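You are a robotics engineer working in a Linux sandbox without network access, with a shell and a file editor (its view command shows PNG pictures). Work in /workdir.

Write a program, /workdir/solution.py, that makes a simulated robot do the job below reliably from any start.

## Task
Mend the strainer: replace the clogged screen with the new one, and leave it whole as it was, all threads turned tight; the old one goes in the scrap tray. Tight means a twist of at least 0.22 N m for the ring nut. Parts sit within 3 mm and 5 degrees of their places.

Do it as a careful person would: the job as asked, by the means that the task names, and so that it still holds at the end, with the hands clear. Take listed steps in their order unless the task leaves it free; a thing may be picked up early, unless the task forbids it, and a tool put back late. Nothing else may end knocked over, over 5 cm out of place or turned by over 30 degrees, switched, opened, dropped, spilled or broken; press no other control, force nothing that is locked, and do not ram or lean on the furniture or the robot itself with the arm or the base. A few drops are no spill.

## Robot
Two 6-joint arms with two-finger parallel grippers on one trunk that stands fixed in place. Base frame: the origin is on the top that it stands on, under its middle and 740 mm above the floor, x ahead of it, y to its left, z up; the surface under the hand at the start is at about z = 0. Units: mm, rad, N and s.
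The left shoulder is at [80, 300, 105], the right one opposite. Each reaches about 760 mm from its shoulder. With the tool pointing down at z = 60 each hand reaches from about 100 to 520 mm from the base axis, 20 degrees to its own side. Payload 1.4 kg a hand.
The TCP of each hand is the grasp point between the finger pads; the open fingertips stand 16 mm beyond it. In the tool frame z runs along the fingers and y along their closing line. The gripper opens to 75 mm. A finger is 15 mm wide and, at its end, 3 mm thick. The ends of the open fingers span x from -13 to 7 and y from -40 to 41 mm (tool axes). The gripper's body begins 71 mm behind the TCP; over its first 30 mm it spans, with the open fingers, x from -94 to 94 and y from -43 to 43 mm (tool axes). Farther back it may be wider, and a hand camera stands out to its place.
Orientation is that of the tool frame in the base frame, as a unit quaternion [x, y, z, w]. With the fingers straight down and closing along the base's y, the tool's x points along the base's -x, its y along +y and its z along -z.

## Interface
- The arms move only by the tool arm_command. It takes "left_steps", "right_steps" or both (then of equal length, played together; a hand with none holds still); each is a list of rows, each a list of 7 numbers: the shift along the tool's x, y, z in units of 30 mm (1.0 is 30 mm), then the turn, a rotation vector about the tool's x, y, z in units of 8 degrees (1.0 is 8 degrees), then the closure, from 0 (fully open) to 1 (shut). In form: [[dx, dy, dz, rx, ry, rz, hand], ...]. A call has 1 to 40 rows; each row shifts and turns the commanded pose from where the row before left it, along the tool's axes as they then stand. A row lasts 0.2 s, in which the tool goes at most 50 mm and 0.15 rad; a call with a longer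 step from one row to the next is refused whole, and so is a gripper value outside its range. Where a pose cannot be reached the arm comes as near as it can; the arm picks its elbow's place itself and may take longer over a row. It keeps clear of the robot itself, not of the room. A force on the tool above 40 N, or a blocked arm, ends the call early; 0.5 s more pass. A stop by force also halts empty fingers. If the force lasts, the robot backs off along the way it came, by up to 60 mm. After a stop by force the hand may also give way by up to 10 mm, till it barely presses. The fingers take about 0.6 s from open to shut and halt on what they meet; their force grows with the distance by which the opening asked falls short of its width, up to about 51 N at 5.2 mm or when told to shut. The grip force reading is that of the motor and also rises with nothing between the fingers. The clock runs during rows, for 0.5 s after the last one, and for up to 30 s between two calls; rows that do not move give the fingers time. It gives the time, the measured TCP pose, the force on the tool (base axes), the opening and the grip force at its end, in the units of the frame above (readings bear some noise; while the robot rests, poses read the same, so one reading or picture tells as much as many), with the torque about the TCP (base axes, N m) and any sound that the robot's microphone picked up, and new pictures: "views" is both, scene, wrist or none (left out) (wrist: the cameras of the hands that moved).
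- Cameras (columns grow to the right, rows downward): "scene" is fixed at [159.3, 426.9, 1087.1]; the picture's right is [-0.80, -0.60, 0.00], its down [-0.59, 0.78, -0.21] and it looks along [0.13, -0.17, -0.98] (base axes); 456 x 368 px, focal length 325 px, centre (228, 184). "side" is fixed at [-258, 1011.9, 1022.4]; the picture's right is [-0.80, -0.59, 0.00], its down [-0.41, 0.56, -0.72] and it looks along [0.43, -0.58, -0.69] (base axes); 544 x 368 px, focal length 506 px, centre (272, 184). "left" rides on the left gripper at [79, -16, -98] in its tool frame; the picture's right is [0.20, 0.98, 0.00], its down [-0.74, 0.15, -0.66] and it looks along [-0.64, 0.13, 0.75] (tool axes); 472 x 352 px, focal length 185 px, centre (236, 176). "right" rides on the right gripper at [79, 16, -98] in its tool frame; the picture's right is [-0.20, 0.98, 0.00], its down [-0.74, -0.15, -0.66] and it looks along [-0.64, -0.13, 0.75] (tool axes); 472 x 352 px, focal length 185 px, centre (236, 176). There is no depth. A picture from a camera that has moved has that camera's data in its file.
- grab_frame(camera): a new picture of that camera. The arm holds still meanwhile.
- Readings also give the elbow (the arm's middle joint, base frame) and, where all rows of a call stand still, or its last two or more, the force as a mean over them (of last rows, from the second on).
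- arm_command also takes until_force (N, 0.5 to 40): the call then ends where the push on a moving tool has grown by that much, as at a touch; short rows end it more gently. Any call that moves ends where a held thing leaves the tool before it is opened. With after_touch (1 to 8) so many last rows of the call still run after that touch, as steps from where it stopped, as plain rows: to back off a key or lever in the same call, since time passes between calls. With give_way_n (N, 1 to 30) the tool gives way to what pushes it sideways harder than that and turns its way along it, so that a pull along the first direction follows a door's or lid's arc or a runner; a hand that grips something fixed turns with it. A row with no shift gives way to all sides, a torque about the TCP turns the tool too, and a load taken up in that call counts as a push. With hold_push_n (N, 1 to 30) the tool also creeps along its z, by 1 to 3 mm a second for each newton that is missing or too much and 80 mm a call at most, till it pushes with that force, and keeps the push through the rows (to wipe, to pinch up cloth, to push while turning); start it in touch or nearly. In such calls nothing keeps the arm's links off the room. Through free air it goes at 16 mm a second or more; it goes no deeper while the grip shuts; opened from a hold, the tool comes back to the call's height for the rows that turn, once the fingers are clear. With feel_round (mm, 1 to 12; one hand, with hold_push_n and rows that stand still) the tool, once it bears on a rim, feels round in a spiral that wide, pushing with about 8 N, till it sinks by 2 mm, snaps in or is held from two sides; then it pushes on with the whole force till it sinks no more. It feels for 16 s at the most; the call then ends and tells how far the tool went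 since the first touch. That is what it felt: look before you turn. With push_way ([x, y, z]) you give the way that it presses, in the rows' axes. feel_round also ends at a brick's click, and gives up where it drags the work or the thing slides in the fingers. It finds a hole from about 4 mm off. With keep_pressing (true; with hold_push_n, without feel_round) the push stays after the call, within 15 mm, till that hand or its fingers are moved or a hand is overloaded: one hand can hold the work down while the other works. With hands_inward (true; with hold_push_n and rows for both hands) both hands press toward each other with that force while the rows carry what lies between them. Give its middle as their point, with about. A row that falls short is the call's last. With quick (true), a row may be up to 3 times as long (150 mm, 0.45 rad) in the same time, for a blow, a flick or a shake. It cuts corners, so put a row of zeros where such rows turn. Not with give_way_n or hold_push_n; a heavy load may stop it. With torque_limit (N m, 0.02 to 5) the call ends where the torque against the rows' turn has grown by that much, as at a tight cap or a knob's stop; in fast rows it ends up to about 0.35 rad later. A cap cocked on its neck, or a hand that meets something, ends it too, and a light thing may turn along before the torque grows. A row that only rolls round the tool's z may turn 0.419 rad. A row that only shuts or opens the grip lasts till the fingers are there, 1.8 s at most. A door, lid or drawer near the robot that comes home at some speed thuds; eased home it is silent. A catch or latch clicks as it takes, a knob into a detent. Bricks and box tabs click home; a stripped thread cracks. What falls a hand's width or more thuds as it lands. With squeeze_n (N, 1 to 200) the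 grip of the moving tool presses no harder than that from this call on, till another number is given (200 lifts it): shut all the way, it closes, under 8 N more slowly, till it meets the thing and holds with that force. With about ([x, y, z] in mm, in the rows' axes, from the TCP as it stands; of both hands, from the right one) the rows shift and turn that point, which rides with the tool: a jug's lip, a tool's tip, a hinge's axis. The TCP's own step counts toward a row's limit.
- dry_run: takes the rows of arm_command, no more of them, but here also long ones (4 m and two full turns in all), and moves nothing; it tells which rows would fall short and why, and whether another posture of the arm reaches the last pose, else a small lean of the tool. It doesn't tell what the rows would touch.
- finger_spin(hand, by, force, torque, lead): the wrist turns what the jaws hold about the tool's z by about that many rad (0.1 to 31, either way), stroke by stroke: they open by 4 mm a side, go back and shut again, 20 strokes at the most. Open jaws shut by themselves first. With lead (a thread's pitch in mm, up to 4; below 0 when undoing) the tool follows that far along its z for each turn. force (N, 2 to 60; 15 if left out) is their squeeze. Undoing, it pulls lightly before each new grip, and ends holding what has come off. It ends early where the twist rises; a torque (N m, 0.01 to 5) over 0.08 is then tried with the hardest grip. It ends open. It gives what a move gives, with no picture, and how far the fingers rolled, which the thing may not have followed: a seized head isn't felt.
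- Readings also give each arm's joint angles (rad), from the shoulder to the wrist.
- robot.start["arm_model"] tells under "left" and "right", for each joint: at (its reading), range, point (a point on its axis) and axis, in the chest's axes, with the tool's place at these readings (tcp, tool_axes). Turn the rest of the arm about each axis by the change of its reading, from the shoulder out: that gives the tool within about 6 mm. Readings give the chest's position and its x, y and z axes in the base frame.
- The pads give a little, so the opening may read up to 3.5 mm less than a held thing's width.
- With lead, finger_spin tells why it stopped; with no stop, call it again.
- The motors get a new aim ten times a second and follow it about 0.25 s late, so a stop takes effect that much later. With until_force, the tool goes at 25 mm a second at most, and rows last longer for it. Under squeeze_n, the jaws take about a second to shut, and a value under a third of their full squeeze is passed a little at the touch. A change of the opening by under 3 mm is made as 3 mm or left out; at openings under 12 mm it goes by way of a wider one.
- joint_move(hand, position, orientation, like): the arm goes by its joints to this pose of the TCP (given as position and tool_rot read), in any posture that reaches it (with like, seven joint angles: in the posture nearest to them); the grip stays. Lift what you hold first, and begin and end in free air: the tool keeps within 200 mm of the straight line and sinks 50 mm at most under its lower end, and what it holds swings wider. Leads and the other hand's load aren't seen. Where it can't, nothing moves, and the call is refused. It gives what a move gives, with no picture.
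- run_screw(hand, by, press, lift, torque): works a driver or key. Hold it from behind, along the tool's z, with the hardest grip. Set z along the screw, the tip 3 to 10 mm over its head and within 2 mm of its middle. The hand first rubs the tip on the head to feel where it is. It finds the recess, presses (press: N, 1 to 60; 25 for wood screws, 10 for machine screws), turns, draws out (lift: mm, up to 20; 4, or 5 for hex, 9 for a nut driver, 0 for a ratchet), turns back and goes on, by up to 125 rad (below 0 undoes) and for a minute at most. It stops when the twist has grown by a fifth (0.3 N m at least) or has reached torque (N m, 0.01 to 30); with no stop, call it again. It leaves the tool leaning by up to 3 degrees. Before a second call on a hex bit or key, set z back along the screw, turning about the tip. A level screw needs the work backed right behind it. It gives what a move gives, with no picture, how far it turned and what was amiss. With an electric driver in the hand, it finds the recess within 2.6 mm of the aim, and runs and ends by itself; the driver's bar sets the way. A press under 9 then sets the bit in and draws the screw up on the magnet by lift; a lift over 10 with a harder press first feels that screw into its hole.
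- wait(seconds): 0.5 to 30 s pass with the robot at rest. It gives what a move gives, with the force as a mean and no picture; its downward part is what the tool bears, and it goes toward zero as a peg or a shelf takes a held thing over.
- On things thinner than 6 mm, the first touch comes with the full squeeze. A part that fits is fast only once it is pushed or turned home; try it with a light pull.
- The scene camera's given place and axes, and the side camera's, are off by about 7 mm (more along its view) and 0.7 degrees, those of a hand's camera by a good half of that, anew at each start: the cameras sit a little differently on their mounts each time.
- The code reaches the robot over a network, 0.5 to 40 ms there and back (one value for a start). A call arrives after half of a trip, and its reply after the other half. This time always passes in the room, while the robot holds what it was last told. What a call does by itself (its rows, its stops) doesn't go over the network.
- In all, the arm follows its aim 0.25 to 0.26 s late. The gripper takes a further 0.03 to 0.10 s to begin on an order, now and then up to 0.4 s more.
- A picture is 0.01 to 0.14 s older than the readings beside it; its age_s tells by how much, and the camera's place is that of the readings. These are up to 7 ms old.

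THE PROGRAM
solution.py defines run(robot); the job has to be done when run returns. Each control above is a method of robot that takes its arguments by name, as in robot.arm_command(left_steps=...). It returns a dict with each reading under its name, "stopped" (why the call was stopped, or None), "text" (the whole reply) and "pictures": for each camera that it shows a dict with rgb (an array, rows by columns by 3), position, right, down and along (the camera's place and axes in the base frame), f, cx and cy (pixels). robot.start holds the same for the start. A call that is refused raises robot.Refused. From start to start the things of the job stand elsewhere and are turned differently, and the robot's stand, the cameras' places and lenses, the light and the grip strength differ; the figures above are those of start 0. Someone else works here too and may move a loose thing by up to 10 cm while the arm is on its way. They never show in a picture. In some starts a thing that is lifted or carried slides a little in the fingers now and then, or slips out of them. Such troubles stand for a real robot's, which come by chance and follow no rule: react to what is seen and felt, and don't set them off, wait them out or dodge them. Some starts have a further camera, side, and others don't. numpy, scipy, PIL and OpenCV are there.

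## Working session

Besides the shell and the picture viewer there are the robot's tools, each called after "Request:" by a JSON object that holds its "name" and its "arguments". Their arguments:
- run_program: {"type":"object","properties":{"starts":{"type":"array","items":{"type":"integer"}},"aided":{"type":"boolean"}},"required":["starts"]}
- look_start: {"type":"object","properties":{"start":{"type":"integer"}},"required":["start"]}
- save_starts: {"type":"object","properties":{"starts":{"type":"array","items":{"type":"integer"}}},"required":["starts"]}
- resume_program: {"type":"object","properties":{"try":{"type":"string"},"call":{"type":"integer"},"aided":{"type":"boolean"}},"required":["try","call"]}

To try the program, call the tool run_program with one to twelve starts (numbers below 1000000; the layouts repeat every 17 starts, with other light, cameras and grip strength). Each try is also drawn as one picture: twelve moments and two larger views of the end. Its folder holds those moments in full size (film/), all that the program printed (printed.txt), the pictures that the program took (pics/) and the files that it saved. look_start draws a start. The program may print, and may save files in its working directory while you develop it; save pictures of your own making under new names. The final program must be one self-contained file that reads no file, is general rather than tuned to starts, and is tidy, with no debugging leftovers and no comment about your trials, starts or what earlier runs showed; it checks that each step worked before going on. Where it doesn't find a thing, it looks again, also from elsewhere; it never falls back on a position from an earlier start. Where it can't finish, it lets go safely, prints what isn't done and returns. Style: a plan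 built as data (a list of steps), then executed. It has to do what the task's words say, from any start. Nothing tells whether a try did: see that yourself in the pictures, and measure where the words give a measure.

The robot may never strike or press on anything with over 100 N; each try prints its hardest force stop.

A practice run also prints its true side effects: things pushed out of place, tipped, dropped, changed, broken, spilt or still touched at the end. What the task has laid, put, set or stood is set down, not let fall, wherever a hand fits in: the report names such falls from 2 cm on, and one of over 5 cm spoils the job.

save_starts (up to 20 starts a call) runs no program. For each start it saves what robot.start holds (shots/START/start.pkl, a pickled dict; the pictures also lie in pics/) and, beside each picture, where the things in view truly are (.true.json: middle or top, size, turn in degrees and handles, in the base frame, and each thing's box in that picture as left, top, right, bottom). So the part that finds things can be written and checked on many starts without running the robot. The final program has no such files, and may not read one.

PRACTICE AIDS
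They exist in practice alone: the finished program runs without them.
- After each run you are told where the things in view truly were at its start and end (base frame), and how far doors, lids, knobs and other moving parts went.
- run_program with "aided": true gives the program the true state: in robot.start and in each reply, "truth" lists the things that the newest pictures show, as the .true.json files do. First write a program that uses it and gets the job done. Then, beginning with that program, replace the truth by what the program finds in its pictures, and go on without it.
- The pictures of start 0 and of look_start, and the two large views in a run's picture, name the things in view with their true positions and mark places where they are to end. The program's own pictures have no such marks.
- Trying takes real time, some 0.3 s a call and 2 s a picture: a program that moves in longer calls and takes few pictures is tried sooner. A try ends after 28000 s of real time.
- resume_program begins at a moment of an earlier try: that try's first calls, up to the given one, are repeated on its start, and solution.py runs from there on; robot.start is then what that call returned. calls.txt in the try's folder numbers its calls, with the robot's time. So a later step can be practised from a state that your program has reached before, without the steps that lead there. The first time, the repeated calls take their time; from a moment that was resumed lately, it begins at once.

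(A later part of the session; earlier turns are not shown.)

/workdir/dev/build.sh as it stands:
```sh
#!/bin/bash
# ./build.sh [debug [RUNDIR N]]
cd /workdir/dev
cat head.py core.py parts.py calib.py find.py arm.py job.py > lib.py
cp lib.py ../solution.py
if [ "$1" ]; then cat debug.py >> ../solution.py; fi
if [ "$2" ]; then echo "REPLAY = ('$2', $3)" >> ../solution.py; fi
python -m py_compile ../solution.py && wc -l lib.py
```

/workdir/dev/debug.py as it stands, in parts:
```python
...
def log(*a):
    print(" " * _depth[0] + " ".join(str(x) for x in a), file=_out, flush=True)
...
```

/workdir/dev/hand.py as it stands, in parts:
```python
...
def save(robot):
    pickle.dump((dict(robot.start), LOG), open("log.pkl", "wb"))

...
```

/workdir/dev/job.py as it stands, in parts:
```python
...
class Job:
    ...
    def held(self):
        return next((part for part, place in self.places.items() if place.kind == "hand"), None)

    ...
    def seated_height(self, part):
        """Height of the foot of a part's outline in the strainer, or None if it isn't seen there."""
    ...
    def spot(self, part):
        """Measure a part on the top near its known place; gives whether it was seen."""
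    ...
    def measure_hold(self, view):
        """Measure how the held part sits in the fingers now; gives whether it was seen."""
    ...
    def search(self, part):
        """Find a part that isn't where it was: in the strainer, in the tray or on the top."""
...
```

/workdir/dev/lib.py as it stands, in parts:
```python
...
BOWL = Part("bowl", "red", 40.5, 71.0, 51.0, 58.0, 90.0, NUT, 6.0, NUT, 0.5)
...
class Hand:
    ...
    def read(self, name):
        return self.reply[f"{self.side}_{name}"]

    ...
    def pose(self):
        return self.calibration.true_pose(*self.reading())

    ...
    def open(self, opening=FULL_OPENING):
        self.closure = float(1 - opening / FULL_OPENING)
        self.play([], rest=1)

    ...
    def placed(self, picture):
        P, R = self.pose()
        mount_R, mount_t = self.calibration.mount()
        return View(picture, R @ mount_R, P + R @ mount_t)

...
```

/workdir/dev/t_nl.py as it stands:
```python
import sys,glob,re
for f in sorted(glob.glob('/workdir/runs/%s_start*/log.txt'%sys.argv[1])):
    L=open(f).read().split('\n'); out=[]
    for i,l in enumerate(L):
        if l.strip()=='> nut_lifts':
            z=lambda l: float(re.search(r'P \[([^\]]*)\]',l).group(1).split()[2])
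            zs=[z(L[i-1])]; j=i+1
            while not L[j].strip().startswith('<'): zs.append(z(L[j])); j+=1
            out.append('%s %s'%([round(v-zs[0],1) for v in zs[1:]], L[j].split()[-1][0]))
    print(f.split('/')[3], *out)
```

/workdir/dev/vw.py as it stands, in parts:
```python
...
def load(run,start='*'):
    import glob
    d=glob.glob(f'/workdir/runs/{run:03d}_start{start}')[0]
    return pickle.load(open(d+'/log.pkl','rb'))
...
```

```bash
cd /workdir/dev; python t_nl.py 042; python ana.py 42 | cut -c1-220; grep -n -B6 -A3 "left the tool" ../runs/042_start42/log.txt | cut -c1-200
```

```text
042_start15 [1.0, -0.1] F [11.1, -0.8] T
042_start42 [0.8, -0.1] F [11.7, -0.8] T
042_start44 [0.7, -0.2] F [9.2, -0.5] T
042_start5005 [0.6, -0.1] F [10.5, -1.7] T
042_start53 [0.9, -0.2] F [10.0, -0.7] T
042_start60 [0.5, -0.2] F [0.6, 0.0] F [10.2, 0.1] T
042_start67 [0.5, -0.3] F [10.2, -1.3] T
042_start77 [0.7, -0.1] F [10.4, -0.2] T
042_start78 [0.3, -0.4] F [10.3, -0.1] T
042_start79 [1.1, -0.1] F [10.4, -0.9] T
042_start8 [0.9, 0.0] F [10.1, -0.7] T
042_start80 [1.3, 0.0] F [10.2, -0.6] T
042_start8 Fmax 10  low 1 6 69 44 79 60 top 72.08 80.12 72.48 Tz 0.54 nosight 0  
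042_start15 Fmax 11 (0.05,0.40) low 0 7 70 44 79 60 top 72.15 79.83 72.10 Tz 0.52 nosight 0  
042_start42 Fmax 10  low 1 8 70 45 79 60 top 72.52 80.09 72.18 Tz 0.6 nosight 0 ['the bowl slipped out of the fingers'] 
042_start44 Fmax 11  low 2 6 70 45 77 60 top 72.20 80.05 72.09 Tz 0.59 nosight 0  
042_start53 Fmax 14 (0.45,0) low 1 7 68 44 77 59 top 71.90 79.66 72.05 Tz 0.48 nosight 0  
042_start60 Fmax 11 (0.45,0)(0.35,0.80) low 1 6 69 45 76 60 top 72.76 80.14 72.56 Tz 0.94 nosight 0  
042_start67 Fmax 14  low 3 6 69 44 77 59 top 72.36 80.18 72.41 Tz 0.47 nosight 0  
042_start77 Fmax 12 (0.35,0.80) low 0 6 68 44 80 60 top 72.53 80.11 72.18 Tz 0.55 nosight 0  
042_start78 Fmax 12  low 2 4 67 44 80 60 top 72.20 80.00 72.14 Tz 0.65 nosight 0  
042_start79 Fmax 10 (0.65,0)(0.35,0.40) low 3 7 66 44 78 60 top 71.82 79.91 72.01 Tz 0.6 nosight 0  
042_start80 Fmax 11 (0.65,0) low 2 14 70 44 79 60 top 72.22 80.06 72.42 Tz 0.78 nosight 0  
042_start5005 Fmax 12 (0.25,0)(0.25,0) low 4 8 70 45 79 60 top 72.07 79.70 71.86 Tz 0.55 nosight 0  
128-  68 t146 n1 P [365.2  76.7 108.6] lag [-1.1 -0.6  0.2] F [0.1, -0.9, -1.3] Tz 0.04 gap 75.0 
129-  69 t147 n1 P [365.6  77.  108.5] lag [-1.5 -0.5 -0.2] F [1.4, -0.3, 0.1] Tz 0.01 gap 75.0 
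130-  > close_on bowl
131-   70 t150 n1 P [365.9  77.9 109.2] lag [-1.2  0.4  0.5] F [-0.9, 1.4, -0.1] Tz -0.02 gap 39.7 
132-  < close_on None {bowl:hand[16.9 -0.  48.3][-19.7   0.  -53.8]}
133-  71 t152 n7 P [366.7  77.5 130. ] lag [-0.4 -0.  -3. ] F [0.2, 0.0, -1.3] Tz -0.01 gap 39.7 
134:  72 t154 n8 P [366.9  79.  181.1] lag [ -0.2   1.6 -18. ] F [-0.6, 0.1, -0.3] Tz 0.01 gap 6.9 stopped in row 6 (left hand): the held thing left the tool; the commanded pose is now the measured on
135-  73 t155 n3 P [366.4  78.3 181.2] lag [-0.5 -0.7  0.1] F [0.5, 0.0, 0.1] Tz 0.01 gap 0.0 
136-  ! Trouble the bowl slipped out of the fingers
137- ! Trouble the bowl slipped out of the fingers
```

```bash
cd /workdir/dev; cat calib.py; sed -n 1,59p find.py; cat > t_mv2.py <<'E'
import glob,re,numpy as np
LAY={0:(351,609),1:(258,465),2:(285,219),3:(365,133),4:(246,191),5:(228,156),6:(302,438),7:(265,469),8:(375,291),9:(101,146),10:(225,97),11:(178,168),12:(235,153),13:(216,383),14:(281,480),15:(151,190),16:(343,569)}
n=0;d=[]
for f in sorted(glob.glob('/workdir/runs/0*_start*/log.txt')):
    s=int(f.split('start')[-1].split('/')[0]); t=open(f).read()
    m=re.search(r'< spot True \{new screen:table\[([^\]]*)\]',t)
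    if m:
        p=np.array(m.group(1).split(),float)[:2]; e=np.linalg.norm(p-LAY[s%17]); n+=1; d.append(e)
        if e>35: print(f.split('/')[3], p, LAY[s%17], round(e))
print(n, np.percentile(d,[50,90,99]))
E
python t_mv2.py
```

```text
# ---------------------------------------------------------------- calibration

class Calibration:
    """Where the tool truly is for given readings, learnt from views of the strainer."""

    # joint zeros, joint gains, sag under gravity (degrees); base turn and shift; camera turn and shift
    SPREAD = np.r_[[3.0] * 6, 1.5, 0.5, 0.5, 1.0, 0.5, 0.3, 0.5, 0.5, 0.5, 0.8, 0.8, 1.5, 15, 15, 6, [0.5] * 3, [0.5] * 3]
    SCATTER = np.diag(np.r_[[0.6] * 3, [0.4] * 3] ** 2)

    def __init__(self, chain, mount_R, mount_t):
        self.chain, self.mount_R, self.mount_t = chain, mount_R, mount_t
        self.x = np.zeros(len(self.SPREAD))
        self.covariance = np.eye(len(self.x))
        self.views = []
        self.local = None

    def modelled(self, x, q, p, R):
        x = x * self.SPREAD
        tcp, tool, points, _ = self.chain.forward(q)
        reach = np.linalg.norm((points - self.chain.base)[..., :2], axis=-1)
        sag = (np.linalg.norm((tcp - self.chain.base)[..., :2], axis=-1)[..., None] - reach) / 100
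        slip = x[:6] + x[6:12] * (q - self.chain.at) + sag * np.r_[0, x[12:15], 0, 0]
        true_tcp, true_tool, _, _ = self.chain.forward(q + np.radians(slip))
        base = turn(np.radians(x[15:18]))
        p = (p + true_tcp - tcp - self.chain.base) @ base.T + self.chain.base + x[18:21]
        return p, base @ true_tool @ np.swapaxes(tool, -1, -2) @ R

    def mount(self, x=None):
        x = (self.x if x is None else x) * self.SPREAD
        return turn(np.radians(x[21:24])) @ self.mount_R, self.mount_t + x[24:27]

    def camera(self, x, q, p, R):
        p, R = self.modelled(x, q, p, R)
        mount_R, mount_t = self.mount(x)
        return R @ mount_R, p + R @ mount_t

    def true_pose(self, q, p, R):
        p, R = self.modelled(self.x, q, p, R)
        if self.local is not None:
            near, shift, twist = self.local
            share = np.exp(-np.sum((q - near) ** 2) / 0.6 ** 2)
            p, R = p + share * shift, turn(share * twist) @ R
        return p, R

    def doubt(self, q, p, R):
        """Covariance of the nudge that the camera may need in this posture."""
        R0, t0 = self.camera(self.x, q, p, R)
        moved = [self.camera(self.x + 0.01 * e, q, p, R) for e in np.eye(len(self.x))]
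        J = np.array([np.r_[200 * turn_between(Ri, R0), ti - t0] / 0.01 for Ri, ti in moved]).T
        return J @ self.covariance @ J.T + 4 * self.SCATTER

    def learn(self, q, p, R, camera_R, camera_t, information):
        # the tool's own scatter is about its TCP, not about the camera
        lever = np.eye(6)
        lever[3:, :3] = np.cross(R @ self.mount_t, np.eye(3)) / 200
        scatter = lever @ self.SCATTER @ lever.T
        noise = np.linalg.inv(information + 1e-4 * np.eye(6)) + scatter
        self.views.append((q, p, R, camera_R, camera_t, np.linalg.inv(np.linalg.cholesky(noise))))
        qs, ps, Rs, seen_R, seen_t, whiten = (np.array(v) for v in zip(*self.views))

        def misses(x):
            Rc, tc = self.camera(x, qs, ps, Rs)
            return np.c_[200 * turn_between(seen_R, Rc), seen_t - tc]

        for _ in range(3):
            w = 1 / np.sqrt(1 + (apply(whiten, misses(self.x)) ** 2).sum(1) / 25)
            w = np.maximum(w, 0.5) if len(self.views) < 4 else w
            total = lambda x: np.r_[(w[:, None] * apply(whiten, misses(x))).ravel(), x]
            r = total(self.x)
            J = np.array([(total(self.x + 0.001 * e) - r) / 0.001 for e in np.eye(len(self.x))]).T
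            self.covariance = np.linalg.inv(J.T @ J)
            self.x = self.x - self.covariance @ J.T @ r
        left = np.linalg.solve(lever, scatter @ np.linalg.solve(noise, misses(self.x)[-1]))
        self.local = q, left[3:], left[:3] / 200


# ---------------------------------------------------------------- finding things by their colours

def blobs(mask, least, most=1e9):
    """Centres of the connected patches within these sizes, largest first."""
    _, _, stats, centres = cv2.connectedComponentsWithStats(mask.astype(np.uint8))
    sizes = stats[:, cv2.CC_STAT_AREA]
    return [centres[k] + 0.5 for k in np.argsort(-sizes) if k and least <= sizes[k] <= most]


def opened(mask, size):
    return cv2.morphologyEx(mask.astype(np.uint8), cv2.MORPH_OPEN, np.ones((size, size), np.uint8)) > 0


def closed(mask, size):
    disc = cv2.getStructuringElement(cv2.MORPH_ELLIPSE, (int(size) | 1,) * 2)
    return cv2.morphologyEx(mask.astype(np.uint8), cv2.MORPH_CLOSE, disc) > 0


class Colours:
    """What each pixel of a view shows, judged against the wood of the table top."""

    def __init__(self, view):
        c = cv2.GaussianBlur(view.rgb, (0, 0), 0.8)
        warm, red, bright = warmth(c), redness(c), c.sum(-1)
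        sallow = c[..., 1] - c[..., 2] > 0.17 * bright
        wood = (warm > 0.1) & (red < 0.17) & (bright > 100) & ~sallow
        wood = wood if wood.any() else ~wood
        wood &= warm > 0.75 * np.percentile(warm[wood], 70)
        warm0, red0, bright0 = (np.median(v[wood]) for v in (warm, red, bright))
        self.red = (red > red0 + 0.1) & (c[..., 1] - c[..., 2] < 0.12 * bright)
        self.blue = (warm < warm0 - 0.3) & (bright > 0.15 * bright0)
        self.yellow = (warm > warm0 + 0.075) & sallow & (bright > 0.45 * bright0)
        self.table = (np.abs(warm - warm0) < 0.07) & (np.abs(red - red0) < 0.04) & (bright > 0.4 * bright0)
        self.pale = (warm < warm0 - 0.08) & (bright > 0.65 * bright0) & ~self.blue & ~self.red
        self.dark = (bright < 0.55 * bright0) & ~self.table & ~self.red & ~self.blue & ~self.yellow
        self.olive = (bright < 0.75 * bright0) & (warm > warm0 - 0.08) & (red < red0 - 0.012)


def flatten(view, mask, centre, yaw, half, step):
    """A mask as it falls on the level plane through centre: the grid's points and their values."""
    s = np.arange(-(half // step), half // step + 1) * step
    X = centre + np.stack([*np.meshgrid(s, s, indexing="ij"), np.zeros((len(s), len(s)))], -1) @ turn(UP * yaw).T
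    return X, np.nan_to_num(sample(mask.astype(np.float32), view.project(X)))


def box_mean(values, half, step):
    size = 2 * np.round(np.array(half) / step).astype(int) + 1
    return cv2.blur(values, (int(size[1]), int(size[0])), borderType=cv2.BORDER_CONSTANT)


def border_mean(values, half, width, step):
    """Mean over a border of this width round a box."""
    share = half.prod() / (half + width).prod()
    return (box_mean(values, half + width, step) - share * box_mean(values, half, step)) / (1 - share)


def find_strainer(view):
024_start12 [208.1 192.1] (235, 153) 47
128 [12.91099209 20.04854983 25.44671373]
```

```bash
cd /workdir/dev && ./build.sh && cp ../solution.py ../keep/v6.py && grep -nE "truth|pickle|import os|FAULT|import time" ../solution.py; md5sum ../solution.py
```

```text
1479 lib.py
80d2624d55454fdd3bbc822966872655  ../solution.py
```

Request:
{"name": "run_program", "arguments": {"starts": [81,82,83,84,85,86,87,88,89,90,91,92], "aided": false}}

```text
start 81: the program ran to its end; ended at 403 s after 242 calls; force stops 0; side effects: none; picture: runs/043_start81/film.png
truly, at the start (base frame, mm): screen middle [216.0, 383.0, 39.0], turned -86.0 degrees; strainer bowl middle [200.0, 200.0, 93.0], turned -90.0 degrees; ring nut middle [200.0, 200.0, 62.0], turned -90.0 degrees; clogged screen middle [200.0, 200.0, 83.0], turned -90.0 degrees; scrap tray top [200.0, -70.0, 4.0], turned -90.0 degrees; leaflet middle [450.0, 302.0, 133.0], turned -95.0 degrees; scrap tray middle [200.0, -70.0, 20.0], turned -90.0 degrees
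truly, at the end (base frame, mm): screen middle [199.0, 200.0, 83.0], turned -146.0 degrees; strainer bowl middle [200.0, 200.0, 93.0], turned -90.0 degrees; ring nut middle [200.0, 200.0, 62.0], turned -80.0 degrees; clogged screen middle [199.0, -64.0, 43.0], turned -124.0 degrees; scrap tray top [200.0, -70.0, 4.0], turned -90.0 degrees
The strainer is mended.

start 82: the program ran to its end; ended at 418 s after 256 calls; force stops 0; side effects: none; picture: runs/043_start82/film.png
truly, at the start (base frame, mm): screen middle [281.0, 480.0, 39.0], turned -62.0 degrees; strainer bowl middle [300.0, 350.0, 93.0], turned -90.0 degrees; ring nut middle [300.0, 350.0, 62.0], turned -90.0 degrees; clogged screen middle [300.0, 350.0, 83.0], turned -90.0 degrees; scrap tray top [300.0, 80.0, 4.0], turned -90.0 degrees; leaflet middle [565.0, 243.0, 133.0], turned -99.0 degrees; scrap tray middle [300.0, 80.0, 20.0], turned -90.0 degrees
truly, at the end (base frame, mm): screen middle [300.0, 350.0, 83.0], turned -113.0 degrees; strainer bowl middle [300.0, 350.0, 93.0], turned -90.0 degrees; ring nut middle [300.0, 350.0, 62.0], turned -82.0 degrees; clogged screen middle [304.0, 82.0, 43.0], turned -146.0 degrees; scrap tray top [300.0, 80.0, 4.0], turned -90.0 degrees
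The strainer is mended.

start 83: the program ran to its end; ended at 409 s after 246 calls; force stops 0; side effects: none; picture: runs/043_start83/film.png
truly, at the start (base frame, mm): screen middle [151.0, 190.0, 39.0], turned 90.0 degrees; strainer bowl middle [300.0, 100.0, 93.0], turned -90.0 degrees; ring nut middle [300.0, 100.0, 62.0], turned -90.0 degrees; clogged screen middle [300.0, 100.0, 83.0], turned -90.0 degrees; scrap tray top [300.0, -170.0, 4.0], turned -90.0 degrees; scrap tray middle [300.0, -170.0, 20.0], turned -90.0 degrees; leaflet middle [542.0, 148.0, 133.0], turned -106.0 degrees
truly, at the end (base frame, mm): screen middle [300.0, 100.0, 83.0], turned 59.0 degrees; strainer bowl middle [300.0, 100.0, 93.0], turned -90.0 degrees; ring nut middle [300.0, 100.0, 62.0], turned -78.0 degrees; clogged screen middle [285.0, -126.0, 43.0], turned -111.0 degrees; scrap tray top [300.0, -170.0, 4.0], turned -90.0 degrees
The strainer is mended.

start 84: the program ran to its end; ended at 396 s after 240 calls; force stops 0; side effects: none; picture: runs/043_start84/film.png
truly, at the start (base frame, mm): screen middle [343.0, 569.0, 39.0], turned -174.0 degrees; strainer bowl middle [300.0, 350.0, 93.0], turned -90.0 degrees; ring nut middle [300.0, 350.0, 62.0], turned -90.0 degrees; clogged screen middle [300.0, 350.0, 83.0], turned -90.0 degrees; scrap tray top [300.0, 80.0, 4.0], turned -90.0 degrees; leaflet middle [507.0, 456.0, 133.0], turned -81.0 degrees; scrap tray middle [300.0, 80.0, 20.0], turned -90.0 degrees
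truly, at the end (base frame, mm): screen middle [299.0, 350.0, 83.0], turned 149.0 degrees; strainer bowl middle [301.0, 350.0, 93.0], turned -90.0 degrees; ring nut middle [300.0, 350.0, 62.0], turned -81.0 degrees; clogged screen middle [302.0, 78.0, 43.0], turned -145.0 degrees; scrap tray top [300.0, 80.0, 4.0], turned -90.0 degrees
The strainer is mended.

start 85: the program ran to its end; ended at 671 s after 516 calls; force stops 0; side effects: none; picture: runs/043_start85/film.png
truly, at the start (base frame, mm): screen middle [351.0, 609.0, 39.0], turned 78.0 degrees; strainer bowl middle [300.0, 350.0, 93.0], turned -90.0 degrees; ring nut middle [300.0, 350.0, 62.0], turned -90.0 degrees; clogged screen middle [300.0, 350.0, 83.0], turned -90.0 degrees; scrap tray top [300.0, 80.0, 4.0], turned -90.0 degrees; leaflet middle [524.0, 349.0, 133.0], turned -89.0 degrees; scrap tray middle [300.0, 80.0, 20.0], turned -90.0 degrees
truly, at the end (base frame, mm): screen middle [390.0, 329.0, 14.0], turned 163.0 degrees; strainer bowl middle [301.0, 350.0, 93.0], turned -120.0 degrees; ring nut middle [300.0, 350.0, 62.0], turned -82.0 degrees; clogged screen middle [305.0, 76.0, 43.0], turned -146.0 degrees
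put the bowl and its nut back: the bowl doesn't go home
put the bowl and its nut back: the bowl doesn't go home
The strainer is mended.

start 86: the program ran to its end; ended at 422 s after 260 calls; force stops 0; side effects: none; picture: runs/043_start86/film.png
truly, at the start (base frame, mm): screen middle [258.0, 465.0, 39.0], turned -41.0 degrees; strainer bowl middle [300.0, 350.0, 93.0], turned -90.0 degrees; ring nut middle [300.0, 350.0, 62.0], turned -90.0 degrees; clogged screen middle [300.0, 350.0, 83.0], turned -90.0 degrees; scrap tray top [300.0, 80.0, 4.0], turned -90.0 degrees; leaflet middle [572.0, 245.0, 133.0], turned -81.0 degrees; scrap tray middle [300.0, 80.0, 20.0], turned -90.0 degrees
truly, at the end (base frame, mm): screen middle [300.0, 350.0, 83.0], turned -116.0 degrees; strainer bowl middle [300.0, 350.0, 93.0], turned -87.0 degrees; ring nut middle [300.0, 350.0, 62.0], turned -82.0 degrees; clogged screen middle [311.0, 85.0, 43.0], turned -145.0 degrees; scrap tray top [300.0, 80.0, 4.0], turned -90.0 degrees
set the bowl and its nut aside: the bowl slipped out of the fingers
The strainer is mended.

start 87: the program ran to its end; ended at 372 s after 214 calls; force stops 0; side effects: none; picture: runs/043_start87/film.png
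truly, at the start (base frame, mm): screen middle [285.0, 219.0, 39.0], turned -17.0 degrees; strainer bowl middle [250.0, 50.0, 93.0], turned -90.0 degrees; ring nut middle [250.0, 50.0, 62.0], turned -90.0 degrees; clogged screen middle [250.0, 50.0, 83.0], turned -90.0 degrees; scrap tray top [250.0, -220.0, 4.0], turned -90.0 degrees; scrap tray middle [250.0, -220.0, 20.0], turned -90.0 degrees; leaflet middle [554.0, 55.0, 133.0], turned -94.0 degrees
truly, at the end (base frame, mm): screen middle [251.0, 50.0, 83.0], turned -52.0 degrees; strainer bowl middle [326.0, 76.0, 36.0], turned -82.0 degrees; ring nut middle [325.0, 76.0, 16.0], turned -39.0 degrees; clogged screen middle [228.0, -178.0, 43.0], turned -107.0 degrees; scrap tray top [250.0, -220.0, 4.0], turned -90.0 degrees; scrap tray middle [250.0, -220.0, 20.0], turned -90.0 degrees
put the bowl and its nut back: the bowl slipped out of the fingers
put the bowl and its nut back: the bowl isn't where it was seen
put the bowl and its nut back: the bowl isn't where it was seen
put the bowl and its nut back: the bowl isn't where it was seen
put the bowl and its nut back: the bowl isn't where it was seen
put the bowl and its nut back: the bowl isn't where it was seen
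Not done: put the bowl and its nut back; turn the ring nut tight; take the hand away

start 88: the program ran to its end; ended at 413 s after 240 calls; force stops 0; side effects: none; picture: runs/043_start88/film.png
truly, at the start (base frame, mm): screen middle [365.0, 133.0, 39.0], turned 100.0 degrees; strainer bowl middle [300.0, 100.0, 93.0], turned -90.0 degrees; ring nut middle [300.0, 100.0, 62.0], turned -90.0 degrees; clogged screen middle [300.0, 100.0, 83.0], turned -90.0 degrees; scrap tray top [300.0, -170.0, 4.0], turned -90.0 degrees; scrap tray middle [300.0, -170.0, 20.0], turned -90.0 degrees; leaflet middle [551.0, 41.0, 133.0], turned -88.0 degrees
truly, at the end (base frame, mm): screen middle [299.0, 100.0, 83.0], turned 66.0 degrees; strainer bowl middle [300.0, 100.0, 93.0], turned -90.0 degrees; ring nut middle [300.0, 100.0, 62.0], turned -83.0 degrees; clogged screen middle [288.0, -126.0, 43.0], turned -112.0 degrees; scrap tray top [300.0, -170.0, 4.0], turned -90.0 degrees
The strainer is mended.

start 89: the program ran to its end; ended at 424 s after 245 calls; force stops 0; side effects: none; picture: runs/043_start89/film.png
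truly, at the start (base frame, mm): screen middle [246.0, 191.0, 39.0], turned -163.0 degrees; strainer bowl middle [250.0, 50.0, 93.0], turned -90.0 degrees; ring nut middle [250.0, 50.0, 62.0], turned -90.0 degrees; clogged screen middle [250.0, 50.0, 83.0], turned -90.0 degrees; scrap tray top [250.0, -220.0, 4.0], turned -90.0 degrees; scrap tray middle [250.0, -220.0, 20.0], turned -90.0 degrees; leaflet middle [479.0, -21.0, 133.0], turned -99.0 degrees
truly, at the end (base frame, mm): screen middle [250.0, 50.0, 83.0], turned -161.0 degrees; strainer bowl middle [249.0, 50.0, 93.0], turned -91.0 degrees; ring nut middle [250.0, 50.0, 62.0], turned -77.0 degrees; clogged screen middle [228.0, -177.0, 43.0], turned -107.0 degrees; scrap tray top [250.0, -220.0, 4.0], turned -90.0 degrees; scrap tray middle [250.0, -220.0, 20.0], turned -90.0 degrees
The strainer is mended.

start 90: the program ran to its end; ended at 416 s after 248 calls; force stops 0; side effects: none; picture: runs/043_start90/film.png
truly, at the start (base frame, mm): screen middle [228.0, 156.0, 39.0], turned 127.0 degrees; strainer bowl middle [350.0, 50.0, 93.0], turned -90.0 degrees; ring nut middle [350.0, 50.0, 62.0], turned -90.0 degrees; clogged screen middle [350.0, 50.0, 83.0], turned -90.0 degrees; scrap tray top [350.0, -220.0, 4.0], turned -90.0 degrees; scrap tray middle [350.0, -220.0, 20.0], turned -90.0 degrees; leaflet middle [578.0, 77.0, 133.0], turned -82.0 degrees
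truly, at the end (base frame, mm): screen middle [350.0, 50.0, 83.0], turned 125.0 degrees; strainer bowl middle [350.0, 50.0, 93.0], turned -89.0 degrees; ring nut middle [350.0, 50.0, 62.0], turned -83.0 degrees; clogged screen middle [331.0, -176.0, 43.0], turned -110.0 degrees; scrap tray top [350.0, -220.0, 4.0], turned -90.0 degrees
The strainer is mended.

start 91: the program ran to its end; ended at 410 s after 245 calls; force stops 0; side effects: none; picture: runs/043_start91/film.png
truly, at the start (base frame, mm): screen middle [302.0, 438.0, 39.0], turned 49.0 degrees; strainer bowl middle [250.0, 300.0, 93.0], turned -90.0 degrees; ring nut middle [250.0, 300.0, 62.0], turned -90.0 degrees; clogged screen middle [250.0, 300.0, 83.0], turned -90.0 degrees; scrap tray top [250.0, 30.0, 4.0], turned -90.0 degrees; leaflet middle [482.0, 403.0, 133.0], turned -101.0 degrees; scrap tray middle [250.0, 30.0, 20.0], turned -90.0 degrees
truly, at the end (base frame, mm): screen middle [250.0, 300.0, 83.0], turned 19.0 degrees; strainer bowl middle [250.0, 300.0, 93.0], turned -95.0 degrees; ring nut middle [250.0, 300.0, 62.0], turned -81.0 degrees; clogged screen middle [250.0, 40.0, 43.0], turned -147.0 degrees; scrap tray top [250.0, 30.0, 4.0], turned -90.0 degrees
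The strainer is mended.

start 92: the program ran to its end; ended at 415 s after 243 calls; force stops 0; side effects: none; picture: runs/043_start92/film.png
truly, at the start (base frame, mm): screen middle [265.0, 469.0, 39.0], turned -157.0 degrees; strainer bowl middle [300.0, 200.0, 93.0], turned -90.0 degrees; ring nut middle [300.0, 200.0, 62.0], turned -90.0 degrees; clogged screen middle [300.0, 200.0, 83.0], turned -90.0 degrees; scrap tray top [300.0, -70.0, 4.0], turned -90.0 degrees; leaflet middle [582.0, 228.0, 133.0], turned -92.0 degrees; scrap tray middle [300.0, -70.0, 20.0], turned -90.0 degrees
truly, at the end (base frame, mm): screen middle [300.0, 200.0, 83.0], turned 139.0 degrees; strainer bowl middle [300.0, 200.0, 93.0], turned -91.0 degrees; ring nut middle [300.0, 200.0, 62.0], turned -82.0 degrees; clogged screen middle [281.0, -36.0, 43.0], turned -127.0 degrees; scrap tray top [300.0, -70.0, 4.0], turned -90.0 degrees
The strainer is mended.
```

```bash
cd /workdir; ls runs/043_start85/pics | grep png | tr '\n' ' '; echo; grep -n grab_frame runs/043_start85/calls.txt | cut -d: -f2 | cut -d' ' -f1,2 | tr '\n' ';'; echo; ls runs/043_start87/pics | grep png | tr '\n' ' '; echo; grep -n grab_frame runs/043_start87/calls.txt | cut -d: -f2 | cut -d' ' -f1,2 | tr '\n' ';'
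```

```text
000_left.png 000_right.png 000_scene.png 000_side.png 001_scene.png 009_scene.png 011_left.png 014_left.png 016_left.png 019_left.png 020_scene.png 022_left.png 024_left.png 085_scene.png 087_left.png 096_left.png 107_left.png 108_scene.png 110_left.png 119_scene.png 120_left.png 135_scene.png 136_scene.png 139_left.png 141_left.png 143_left.png 148_left.png 159_left.png 173_left.png 174_scene.png 176_left.png 178_left.png 183_left.png 188_left.png 207_left.png 227_left.png 247_left.png 265_left.png 283_left.png 303_left.png 313_left.png 314_scene.png 316_left.png 318_left.png 322_left.png 326_left.png 345_left.png 363_left.png 382_left.png 400_left.png 418_left.png 438_left.png 448_left.png 450_scene.png 453_left.png 455_left.png 457_left.png 461_left.png 481_left.png 494_left.png 496_left.png 498_left.png 561_left.png 
1 0.1;7 13.9;9 18.1;11 20.4;13 23.7;15 25.7;16 25.8;18 27.5;20 28.9;63 137.7;65 139.4;73 152.6;83 162.1;84 162.1;86 165.5;94 178.0;95 178.2;109 196.1;110 196.2;113 201.8;115 203.0;117 204.2;121 211.8;131 219.5;144 232.8;145 232.9;147 236.3;149 237.5;154 240.9;158 247.8;176 264.1;195 281.6;214 299.0;231 315.1;248 331.1;267 351.0;276 359.6;277 359.6;279 361.4;281 362.6;285 365.3;289 372.2;307 389.0;324 405.1;342 421.6;360 438.2;377 454.2;396 474.3;406 483.7;408 484.9;411 487.6;413 488.8;415 490.1;419 497.2;438 513.6;451 526.9;453 528.5;455 529.8;514 666.3;
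000_left.png 000_right.png 000_scene.png 000_side.png 001_scene.png 009_scene.png 012_left.png 014_left.png 017_left.png 019_left.png 020_scene.png 022_left.png 024_left.png 085_scene.png 087_left.png 095_left.png 107_left.png 108_scene.png 110_left.png 121_scene.png 122_left.png 139_scene.png 140_scene.png 143_left.png 145_left.png 149_left.png 155_left.png 165_left.png 180_left.png 181_scene.png 183_left.png 185_left.png 189_left.png 197_left.png 199_scene.png 201_left.png 202_scene.png 204_left.png 206_left.png 209_scene.png 211_left.png 212_scene.png 214_left.png 216_left.png 219_left.png 222_scene.png 224_left.png 225_scene.png 227_left.png 229_left.png 231_scene.png 233_left.png 234_scene.png 236_left.png 238_left.png 240_scene.png 242_left.png 243_scene.png 245_left.png 
1 0.0;7 14.0;9 21.0;11 23.3;13 26.6;15 28.6;16 28.7;18 30.4;20 31.9;63 140.4;65 142.1;72 153.8;83 163.9;84 164.0;86 166.6;96 180.9;97 181.1;112 203.0;113 203.1;116 209.1;118 210.3;122 213.1;127 221.0;136 228.1;150 242.1;151 242.2;153 244.8;155 246.0;159 248.8;166 259.3;168 265.9;170 272.0;171 272.1;173 276.2;175 280.1;177 286.7;179 292.9;180 293.0;182 297.0;184 298.2;187 303.3;189 309.9;191 316.0;192 316.1;194 320.1;196 324.0;198 330.6;200 336.8;201 336.9;203 340.9;205 344.8;207 351.4;209 357.5;210 357.6;212 361.6;
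```

```bash
cd /workdir; cat > dev/sheet.py <<'E'
import sys
from PIL import Image, ImageDraw
run, cols, scale = sys.argv[1], int(sys.argv[2]), float(sys.argv[3]); fs=sys.argv[4:]
W,H=int(472*scale),int(352*scale)
out=Image.new('RGB',(W*cols,H*((len(fs)+cols-1)//cols)))
for k,f in enumerate(fs):
    im=Image.open('/workdir/runs/%s/pics/%s.png'%(run,f)).convert('RGB').resize((W,H),Image.LANCZOS); ImageDraw.Draw(im).text((4,4),f); out.paste(im,(k%cols*W,k//cols*H))
out.save('/tmp/a.png')
E
python dev/sheet.py 043_start85 3 1 173_left 183_left 188_left 207_left 227_left 303_left 326_left 345_left 438_left
```

```text
(no output)
```

View /tmp/a.png

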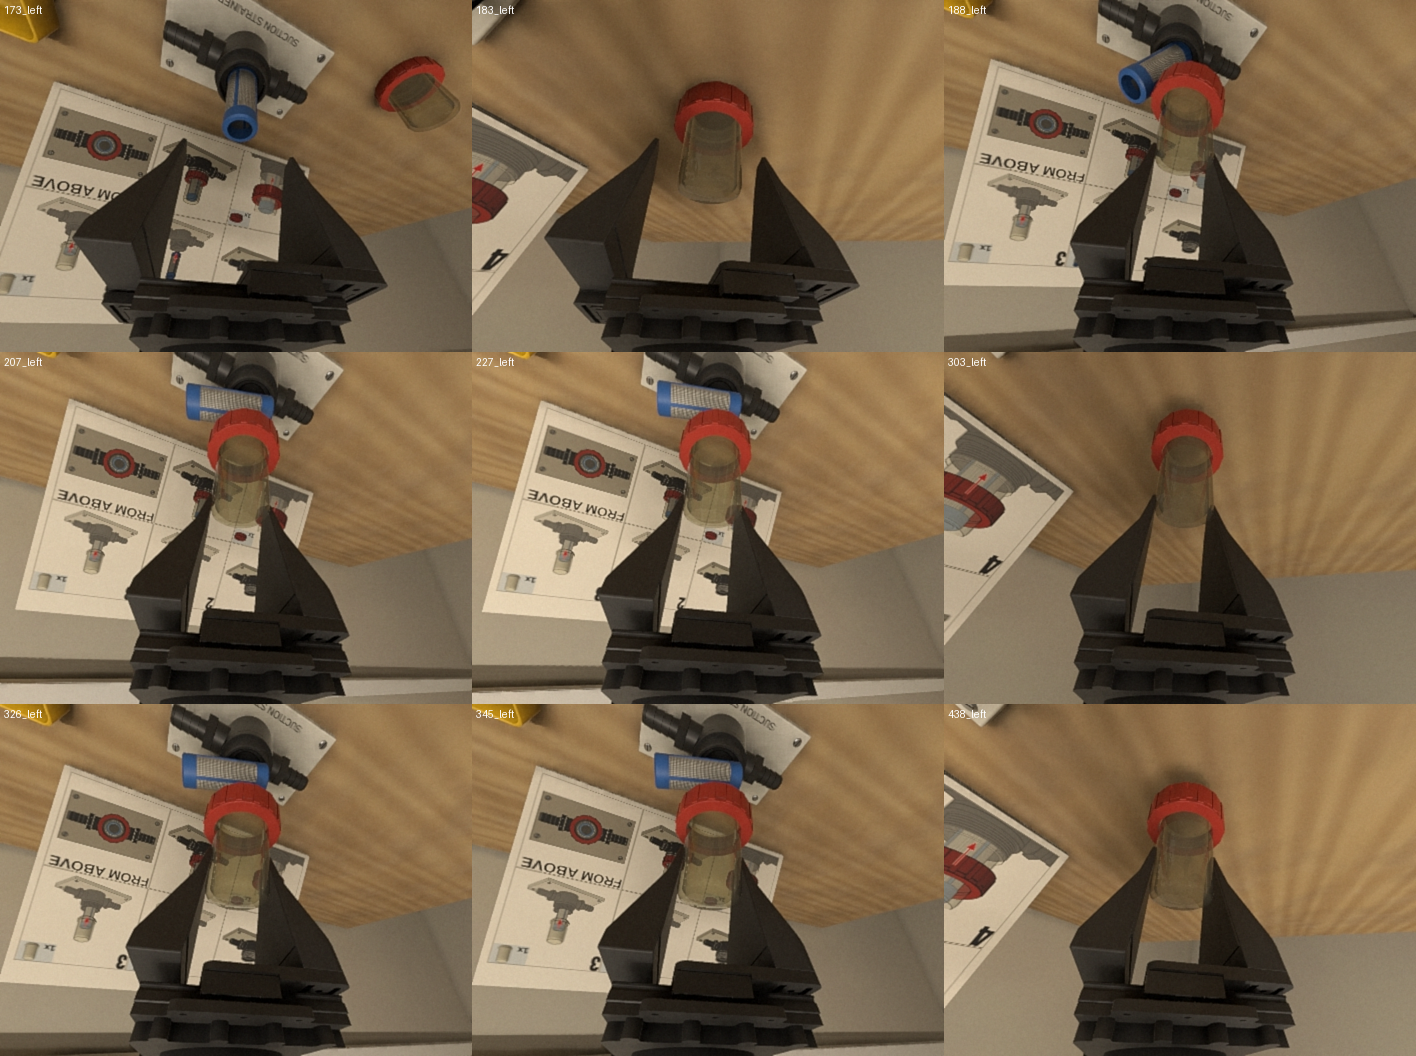

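```bash
cd /workdir; python dev/sheet.py 043_start87 3 0.9 197_left 201_left 204_left 214_left 216_left 219_left; cat > dev/t_sl.py <<'E'
import glob,re,numpy as np
for f in sorted(glob.glob('/workdir/runs/0*_start*/log.txt')):
    t=open(f).read()
    if 'FAULT slide' in t: continue
    last={}
    for m in re.finditer(r'< (close_on|measure_hold) \w+ \{([a-z ]+):hand\[([^\]]*)\]\[([^\]]*)\]',t):
        k,p,a,b=m.groups(); a=np.array(a.split(),float); b=np.array(b.split(),float)
        if k=='measure_hold' and p in last:
            d=np.linalg.norm(a)-np.linalg.norm(last[p][0]); ang=np.linalg.norm(b-last[p][1])
            if abs(d)>4.5 or ang>7: print(f.split('/')[3],p,'slide %.1f tilt %.1f'%(d,ang))
        last[p]=(a,b)
E
python dev/t_sl.py
```

```text
016_start5005 bowl slide -2.2 tilt 11.6
020_start2 new screen slide -0.4 tilt 10.1
021_start0 new screen slide 6.7 tilt 0.7
021_start10 bowl slide 11.8 tilt 2.0
023_start11 bowl slide 12.5 tilt 0.5
029_start44 bowl slide -4.7 tilt 2.6
029_start45 bowl slide 11.1 tilt 0.1
042_start42 bowl slide 6.2 tilt 0.6
```

View /tmp/a.png

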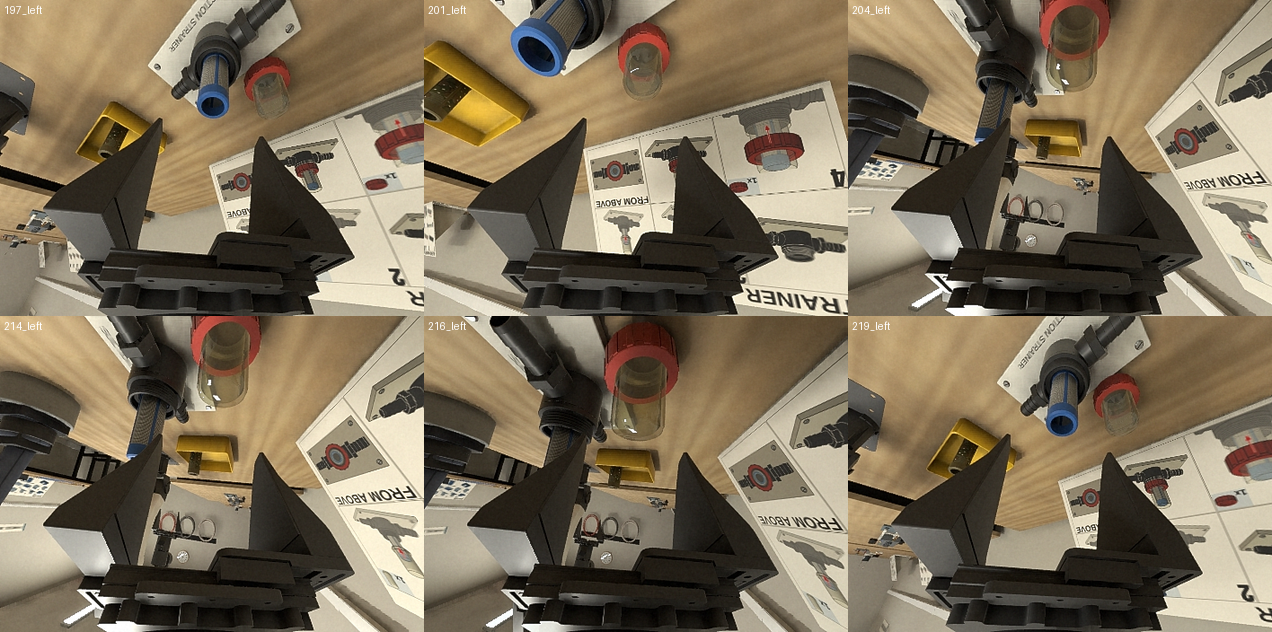

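```bash
cd /workdir; cat > solution.py <<'E'
def run(robot):
    s = robot.start
    r = robot.grab_frame(camera="left")
    print(s["clock"], s["left_position"], s["left_finger_gap"], [(o["name"], o["centre"], o["tilt"]) for o in r.get("truth", []) if "centre" in o and o["name"] in ("strainer bowl", "ring nut", "screen")])
E
sed -n 154,159p runs/043_start85/calls.txt | tr '\n' ';'
```

```text
154 240.9 s grab_frame;155 243.1 s arm_command;156 244.4 s arm_command;157 247.8 s arm_command;158 247.8 s grab_frame;159 248.7 s arm_command;
```

Request:
{"name": "resume_program", "arguments": {"try": "runs/043_start85", "call": 156, "aided": true}}

```text
start 85: the program ran to its end; ended at 244 s after 1 calls; force stops 0; side effects: filter bowl is still touched; picture: runs/044_start85/film.png
truly, at the start (base frame, mm): screen middle [351.0, 609.0, 39.0], turned 78.0 degrees; strainer bowl middle [300.0, 350.0, 93.0], turned -90.0 degrees; ring nut middle [300.0, 350.0, 62.0], turned -90.0 degrees; clogged screen middle [300.0, 350.0, 83.0], turned -90.0 degrees; scrap tray top [300.0, 80.0, 4.0], turned -90.0 degrees; leaflet middle [524.0, 349.0, 133.0], turned -89.0 degrees; scrap tray middle [300.0, 80.0, 20.0], turned -90.0 degrees
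truly, at the end (base frame, mm): screen middle [301.0, 350.0, 83.0], turned 42.0 degrees; strainer bowl middle [241.0, 538.0, 56.0], turned -49.0 degrees; ring nut middle [242.0, 538.0, 25.0], turned -5.0 degrees; clogged screen middle [305.0, 76.0, 43.0], turned -146.0 degrees; leaflet middle [524.0, 349.0, 133.0], turned -89.0 degrees
244.4 [245.0, 537.8, 71.7] 39.2 [('screen', [301.0, 350.0, 83.0], 0), ('strainer bowl', [241.0, 538.0, 56.0], 1), ('ring nut', [242.0, 538.0, 25.0], 1)]
```

Request:
{"name": "resume_program", "arguments": {"try": "runs/043_start85", "call": 157, "aided": true}}

```text
start 85: the program ran to its end; ended at 248 s after 1 calls; force stops 0; side effects: filter bowl is still touched; filter screen does not stay where it was left; filter nut does not stay where it was left; picture: runs/045_start85/film.png
truly, at the start (base frame, mm): screen middle [351.0, 609.0, 39.0], turned 78.0 degrees; strainer bowl middle [300.0, 350.0, 93.0], turned -90.0 degrees; ring nut middle [300.0, 350.0, 62.0], turned -90.0 degrees; clogged screen middle [300.0, 350.0, 83.0], turned -90.0 degrees; scrap tray top [300.0, 80.0, 4.0], turned -90.0 degrees; leaflet middle [524.0, 349.0, 133.0], turned -89.0 degrees; scrap tray middle [300.0, 80.0, 20.0], turned -90.0 degrees
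truly, at the end (base frame, mm): screen middle [302.0, 334.0, 84.0], turned 27.0 degrees; strainer bowl middle [296.0, 359.0, 148.0], turned -92.0 degrees; ring nut middle [296.0, 361.0, 123.0], turned -40.0 degrees; clogged screen middle [305.0, 76.0, 43.0], turned -146.0 degrees; leaflet middle [524.0, 349.0, 133.0], turned -89.0 degrees; scrap tray middle [300.0, 80.0, 20.0], turned -90.0 degrees
247.8 [299.3, 354.3, 183.5] 39.0 [('screen', [302.0, 334.0, 84.0], 31), ('strainer bowl', [296.0, 359.0, 148.0], 2), ('ring nut', [296.0, 361.0, 123.0], 11)]
```

Request:
{"name": "resume_program", "arguments": {"try": "runs/043_start87", "call": 183, "aided": true}}

```text
start 87: the program ran to its end; ended at 298 s after 1 calls; force stops 0; side effects: none; picture: runs/046_start87/film.png
truly, at the start (base frame, mm): screen middle [285.0, 219.0, 39.0], turned -17.0 degrees; strainer bowl middle [250.0, 50.0, 93.0], turned -90.0 degrees; ring nut middle [250.0, 50.0, 62.0], turned -90.0 degrees; clogged screen middle [250.0, 50.0, 83.0], turned -90.0 degrees; scrap tray top [250.0, -220.0, 4.0], turned -90.0 degrees; scrap tray middle [250.0, -220.0, 20.0], turned -90.0 degrees; leaflet middle [554.0, 55.0, 133.0], turned -94.0 degrees
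truly, at the end (base frame, mm): screen middle [251.0, 50.0, 83.0], turned -52.0 degrees; strainer bowl middle [326.0, 76.0, 36.0], turned -82.0 degrees; ring nut middle [325.0, 76.0, 16.0], turned -39.0 degrees; clogged screen middle [228.0, -178.0, 43.0], turned -107.0 degrees; scrap tray top [250.0, -220.0, 4.0], turned -90.0 degrees; leaflet middle [554.0, 55.0, 133.0], turned -94.0 degrees; scrap tray middle [250.0, -220.0, 20.0], turned -90.0 degrees
298.2 [326.6, 68.8, 105.6] 74.9 [('screen', [251.0, 50.0, 83.0], 0), ('strainer bowl', [326.0, 76.0, 36.0], 3), ('ring nut', [325.0, 76.0, 16.0], 10)]
```

```bash
cd /workdir/dev
cat t_collect2.py; cat replay.py | head -40
```

```text
"""Replay runs offline, collecting the views of spot(), measure_hold() and seated_height() for the screens."""
import sys,pickle,os,io,glob,contextlib,numpy as np
from multiprocessing import Pool
def one(d):
    tmp='/tmp/rp_'+d.split('/')[-1]; os.makedirs(tmp,exist_ok=True); os.chdir(tmp)
    g={'__name__':'sol'}; exec(open(d+'/solution.py').read(),g)
    start,L=pickle.load(open(d+'/log.pkl','rb'))
    class Rb:
        class Refused(Exception): pass
    Rb.start=start; rec=g['Recorder'](Rb,[l[3] for l in L]); out=[]; J=g['Job']; spot,mh,sh=J.spot,J.measure_hold,J.seated_height
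    c0=[o for o in start['truth'] if o['name']=='ring nut'][0]['centre']
    def last(self):
        n=max(i for i,l in enumerate(g['LOG']) if l[0]=='grab_frame'); rep=g['LOG'][n][3]; v=self.hand.placed(rep['pictures'][self.hand.side])
        return dict(run=d.split('/')[-1],n=n+1,pic=v.picture,R=v.R,t=v.t,truth=rep['truth'],off=(self.centre-c0)*[1,1,0],centre=self.centre,pose=self.hand.pose())
    def sp(self,part):
        known=tuple(self.places[part]); r=spot(self,part)
        if part.name!='bowl': out.append(dict(last(self),what='spot',part=part.name,known=known))
        return r
    def m(self,view):
        part=self.held(); known=tuple(self.places[part]); r=mh(self,view)
        if part.name.startswith('clog'): out.append(dict(last(self),what='hold',part=part.name,known=known))
        return r
    def s(self,part):
        r=sh(self,part)
        if part.name.startswith('clog'): out.append(dict(last(self),what='seat',part=part.name))
        return r
    J.spot,J.measure_hold,J.seated_height=sp,m,s
    try:
        with contextlib.redirect_stdout(io.StringIO()): g['_run'](rec)
    except Exception as e: print(d,repr(e))
    return out
if __name__=='__main__':
    D=[d for r in sys.argv[2:] for d in sorted(glob.glob('/workdir/runs/%03d_start*'%int(r)))]
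    R=sum(Pool(2).map(one,D,1),[]); pickle.dump(R,open('/workdir/dev/'+sys.argv[1],'wb'))
    import collections; print(collections.Counter((r['what'],r['part']) for r in R))
import sys,os,pickle,glob
class Stop(Exception): pass
class Replay:
    def __init__(s,run,n=None,start='*',real=None):
        s.start,s.L=pickle.load(open(glob.glob(f'/workdir/runs/{run:03d}_start{start}')[0]+'/log.pkl','rb'))
        s.i=0; s.n=len(s.L) if n is None else n; s.real=real
        s.Refused=real.Refused if real else Stop
    def __getattr__(s,name):
        def call(**k):
            if s.i>=s.n:
                if s.real is None: raise Stop()
                return getattr(s.real,name)(**k)
            s.i+=1
            return s.L[s.i-1][3]
        return call
```

```bash
cd /workdir/dev; cat > t_collect4.py <<'E'
"""Replay runs offline, collecting the views of seated_height(BOWL), spot(BOWL) and measure_hold."""
import sys,pickle,os,io,glob,contextlib,numpy as np
from multiprocessing import Pool
def one(d):
    tmp='/tmp/rp_'+d.split('/')[-1]; os.makedirs(tmp,exist_ok=True); os.chdir(tmp)
    g={'__name__':'sol'}; exec(open(d+'/solution.py').read(),g)
    start,L=pickle.load(open(d+'/log.pkl','rb'))
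    class Rb:
        class Refused(Exception): pass
    Rb.start=start; rec=g['Recorder'](Rb,[l[3] for l in L]); out=[]; J=g['Job']; spot,mh,sh=J.spot,J.measure_hold,J.seated_height
    def last(self):
        n=max(i for i,l in enumerate(g['LOG']) if l[0]=='grab_frame'); rep=g['LOG'][n][3]; v=self.hand.placed(rep['pictures'][self.hand.side])
        return dict(run=d.split('/')[-1],n=n+1,pic=v.picture,R=v.R,t=v.t,truth=rep.get('truth'),centre=self.centre,pose=self.hand.pose(),kinds={p.name:q.kind for p,q in self.places.items()})
    def sp(self,part):
        known=tuple(self.places[part]); r=spot(self,part)
        if part.name=='bowl': out.append(dict(last(self),what='spot',part=part.name,known=known))
        return r
    def m(self,view):
        part=self.held(); known=tuple(self.places[part]); r=mh(self,view)
        out.append(dict(last(self),what='hold',part=part.name,known=known))
        return r
    def s(self,part):
        r=sh(self,part); out.append(dict(last(self),what='seat',part=part.name))
        return r
    J.spot,J.measure_hold,J.seated_height=sp,m,s
    try:
        with contextlib.redirect_stdout(io.StringIO()): g['_run'](rec)
    except Exception as e: print(d,repr(e))
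    return out
if __name__=='__main__':
    D=[d for r in sys.argv[2:] for d in sorted(glob.glob('/workdir/runs/%03d_start*'%int(r)))]
    R=sum(Pool(2).map(one,D,1),[]); pickle.dump(R,open('/workdir/dev/'+sys.argv[1],'wb'))
    import collections; print(collections.Counter((r['what'],r['part']) for r in R))
E
time OMP_NUM_THREADS=1 python t_collect4.py c4.pkl 17 19 42
```

```text
Counter({('seat', 'bowl'): 145, ('spot', 'bowl'): 120, ('hold', 'bowl'): 108, ('hold', 'new screen'): 72, ('seat', 'new screen'): 36, ('hold', 'clogged screen'): 1})
real	1m45.585s
user	3m20.605s
sys	0m1.669s
```

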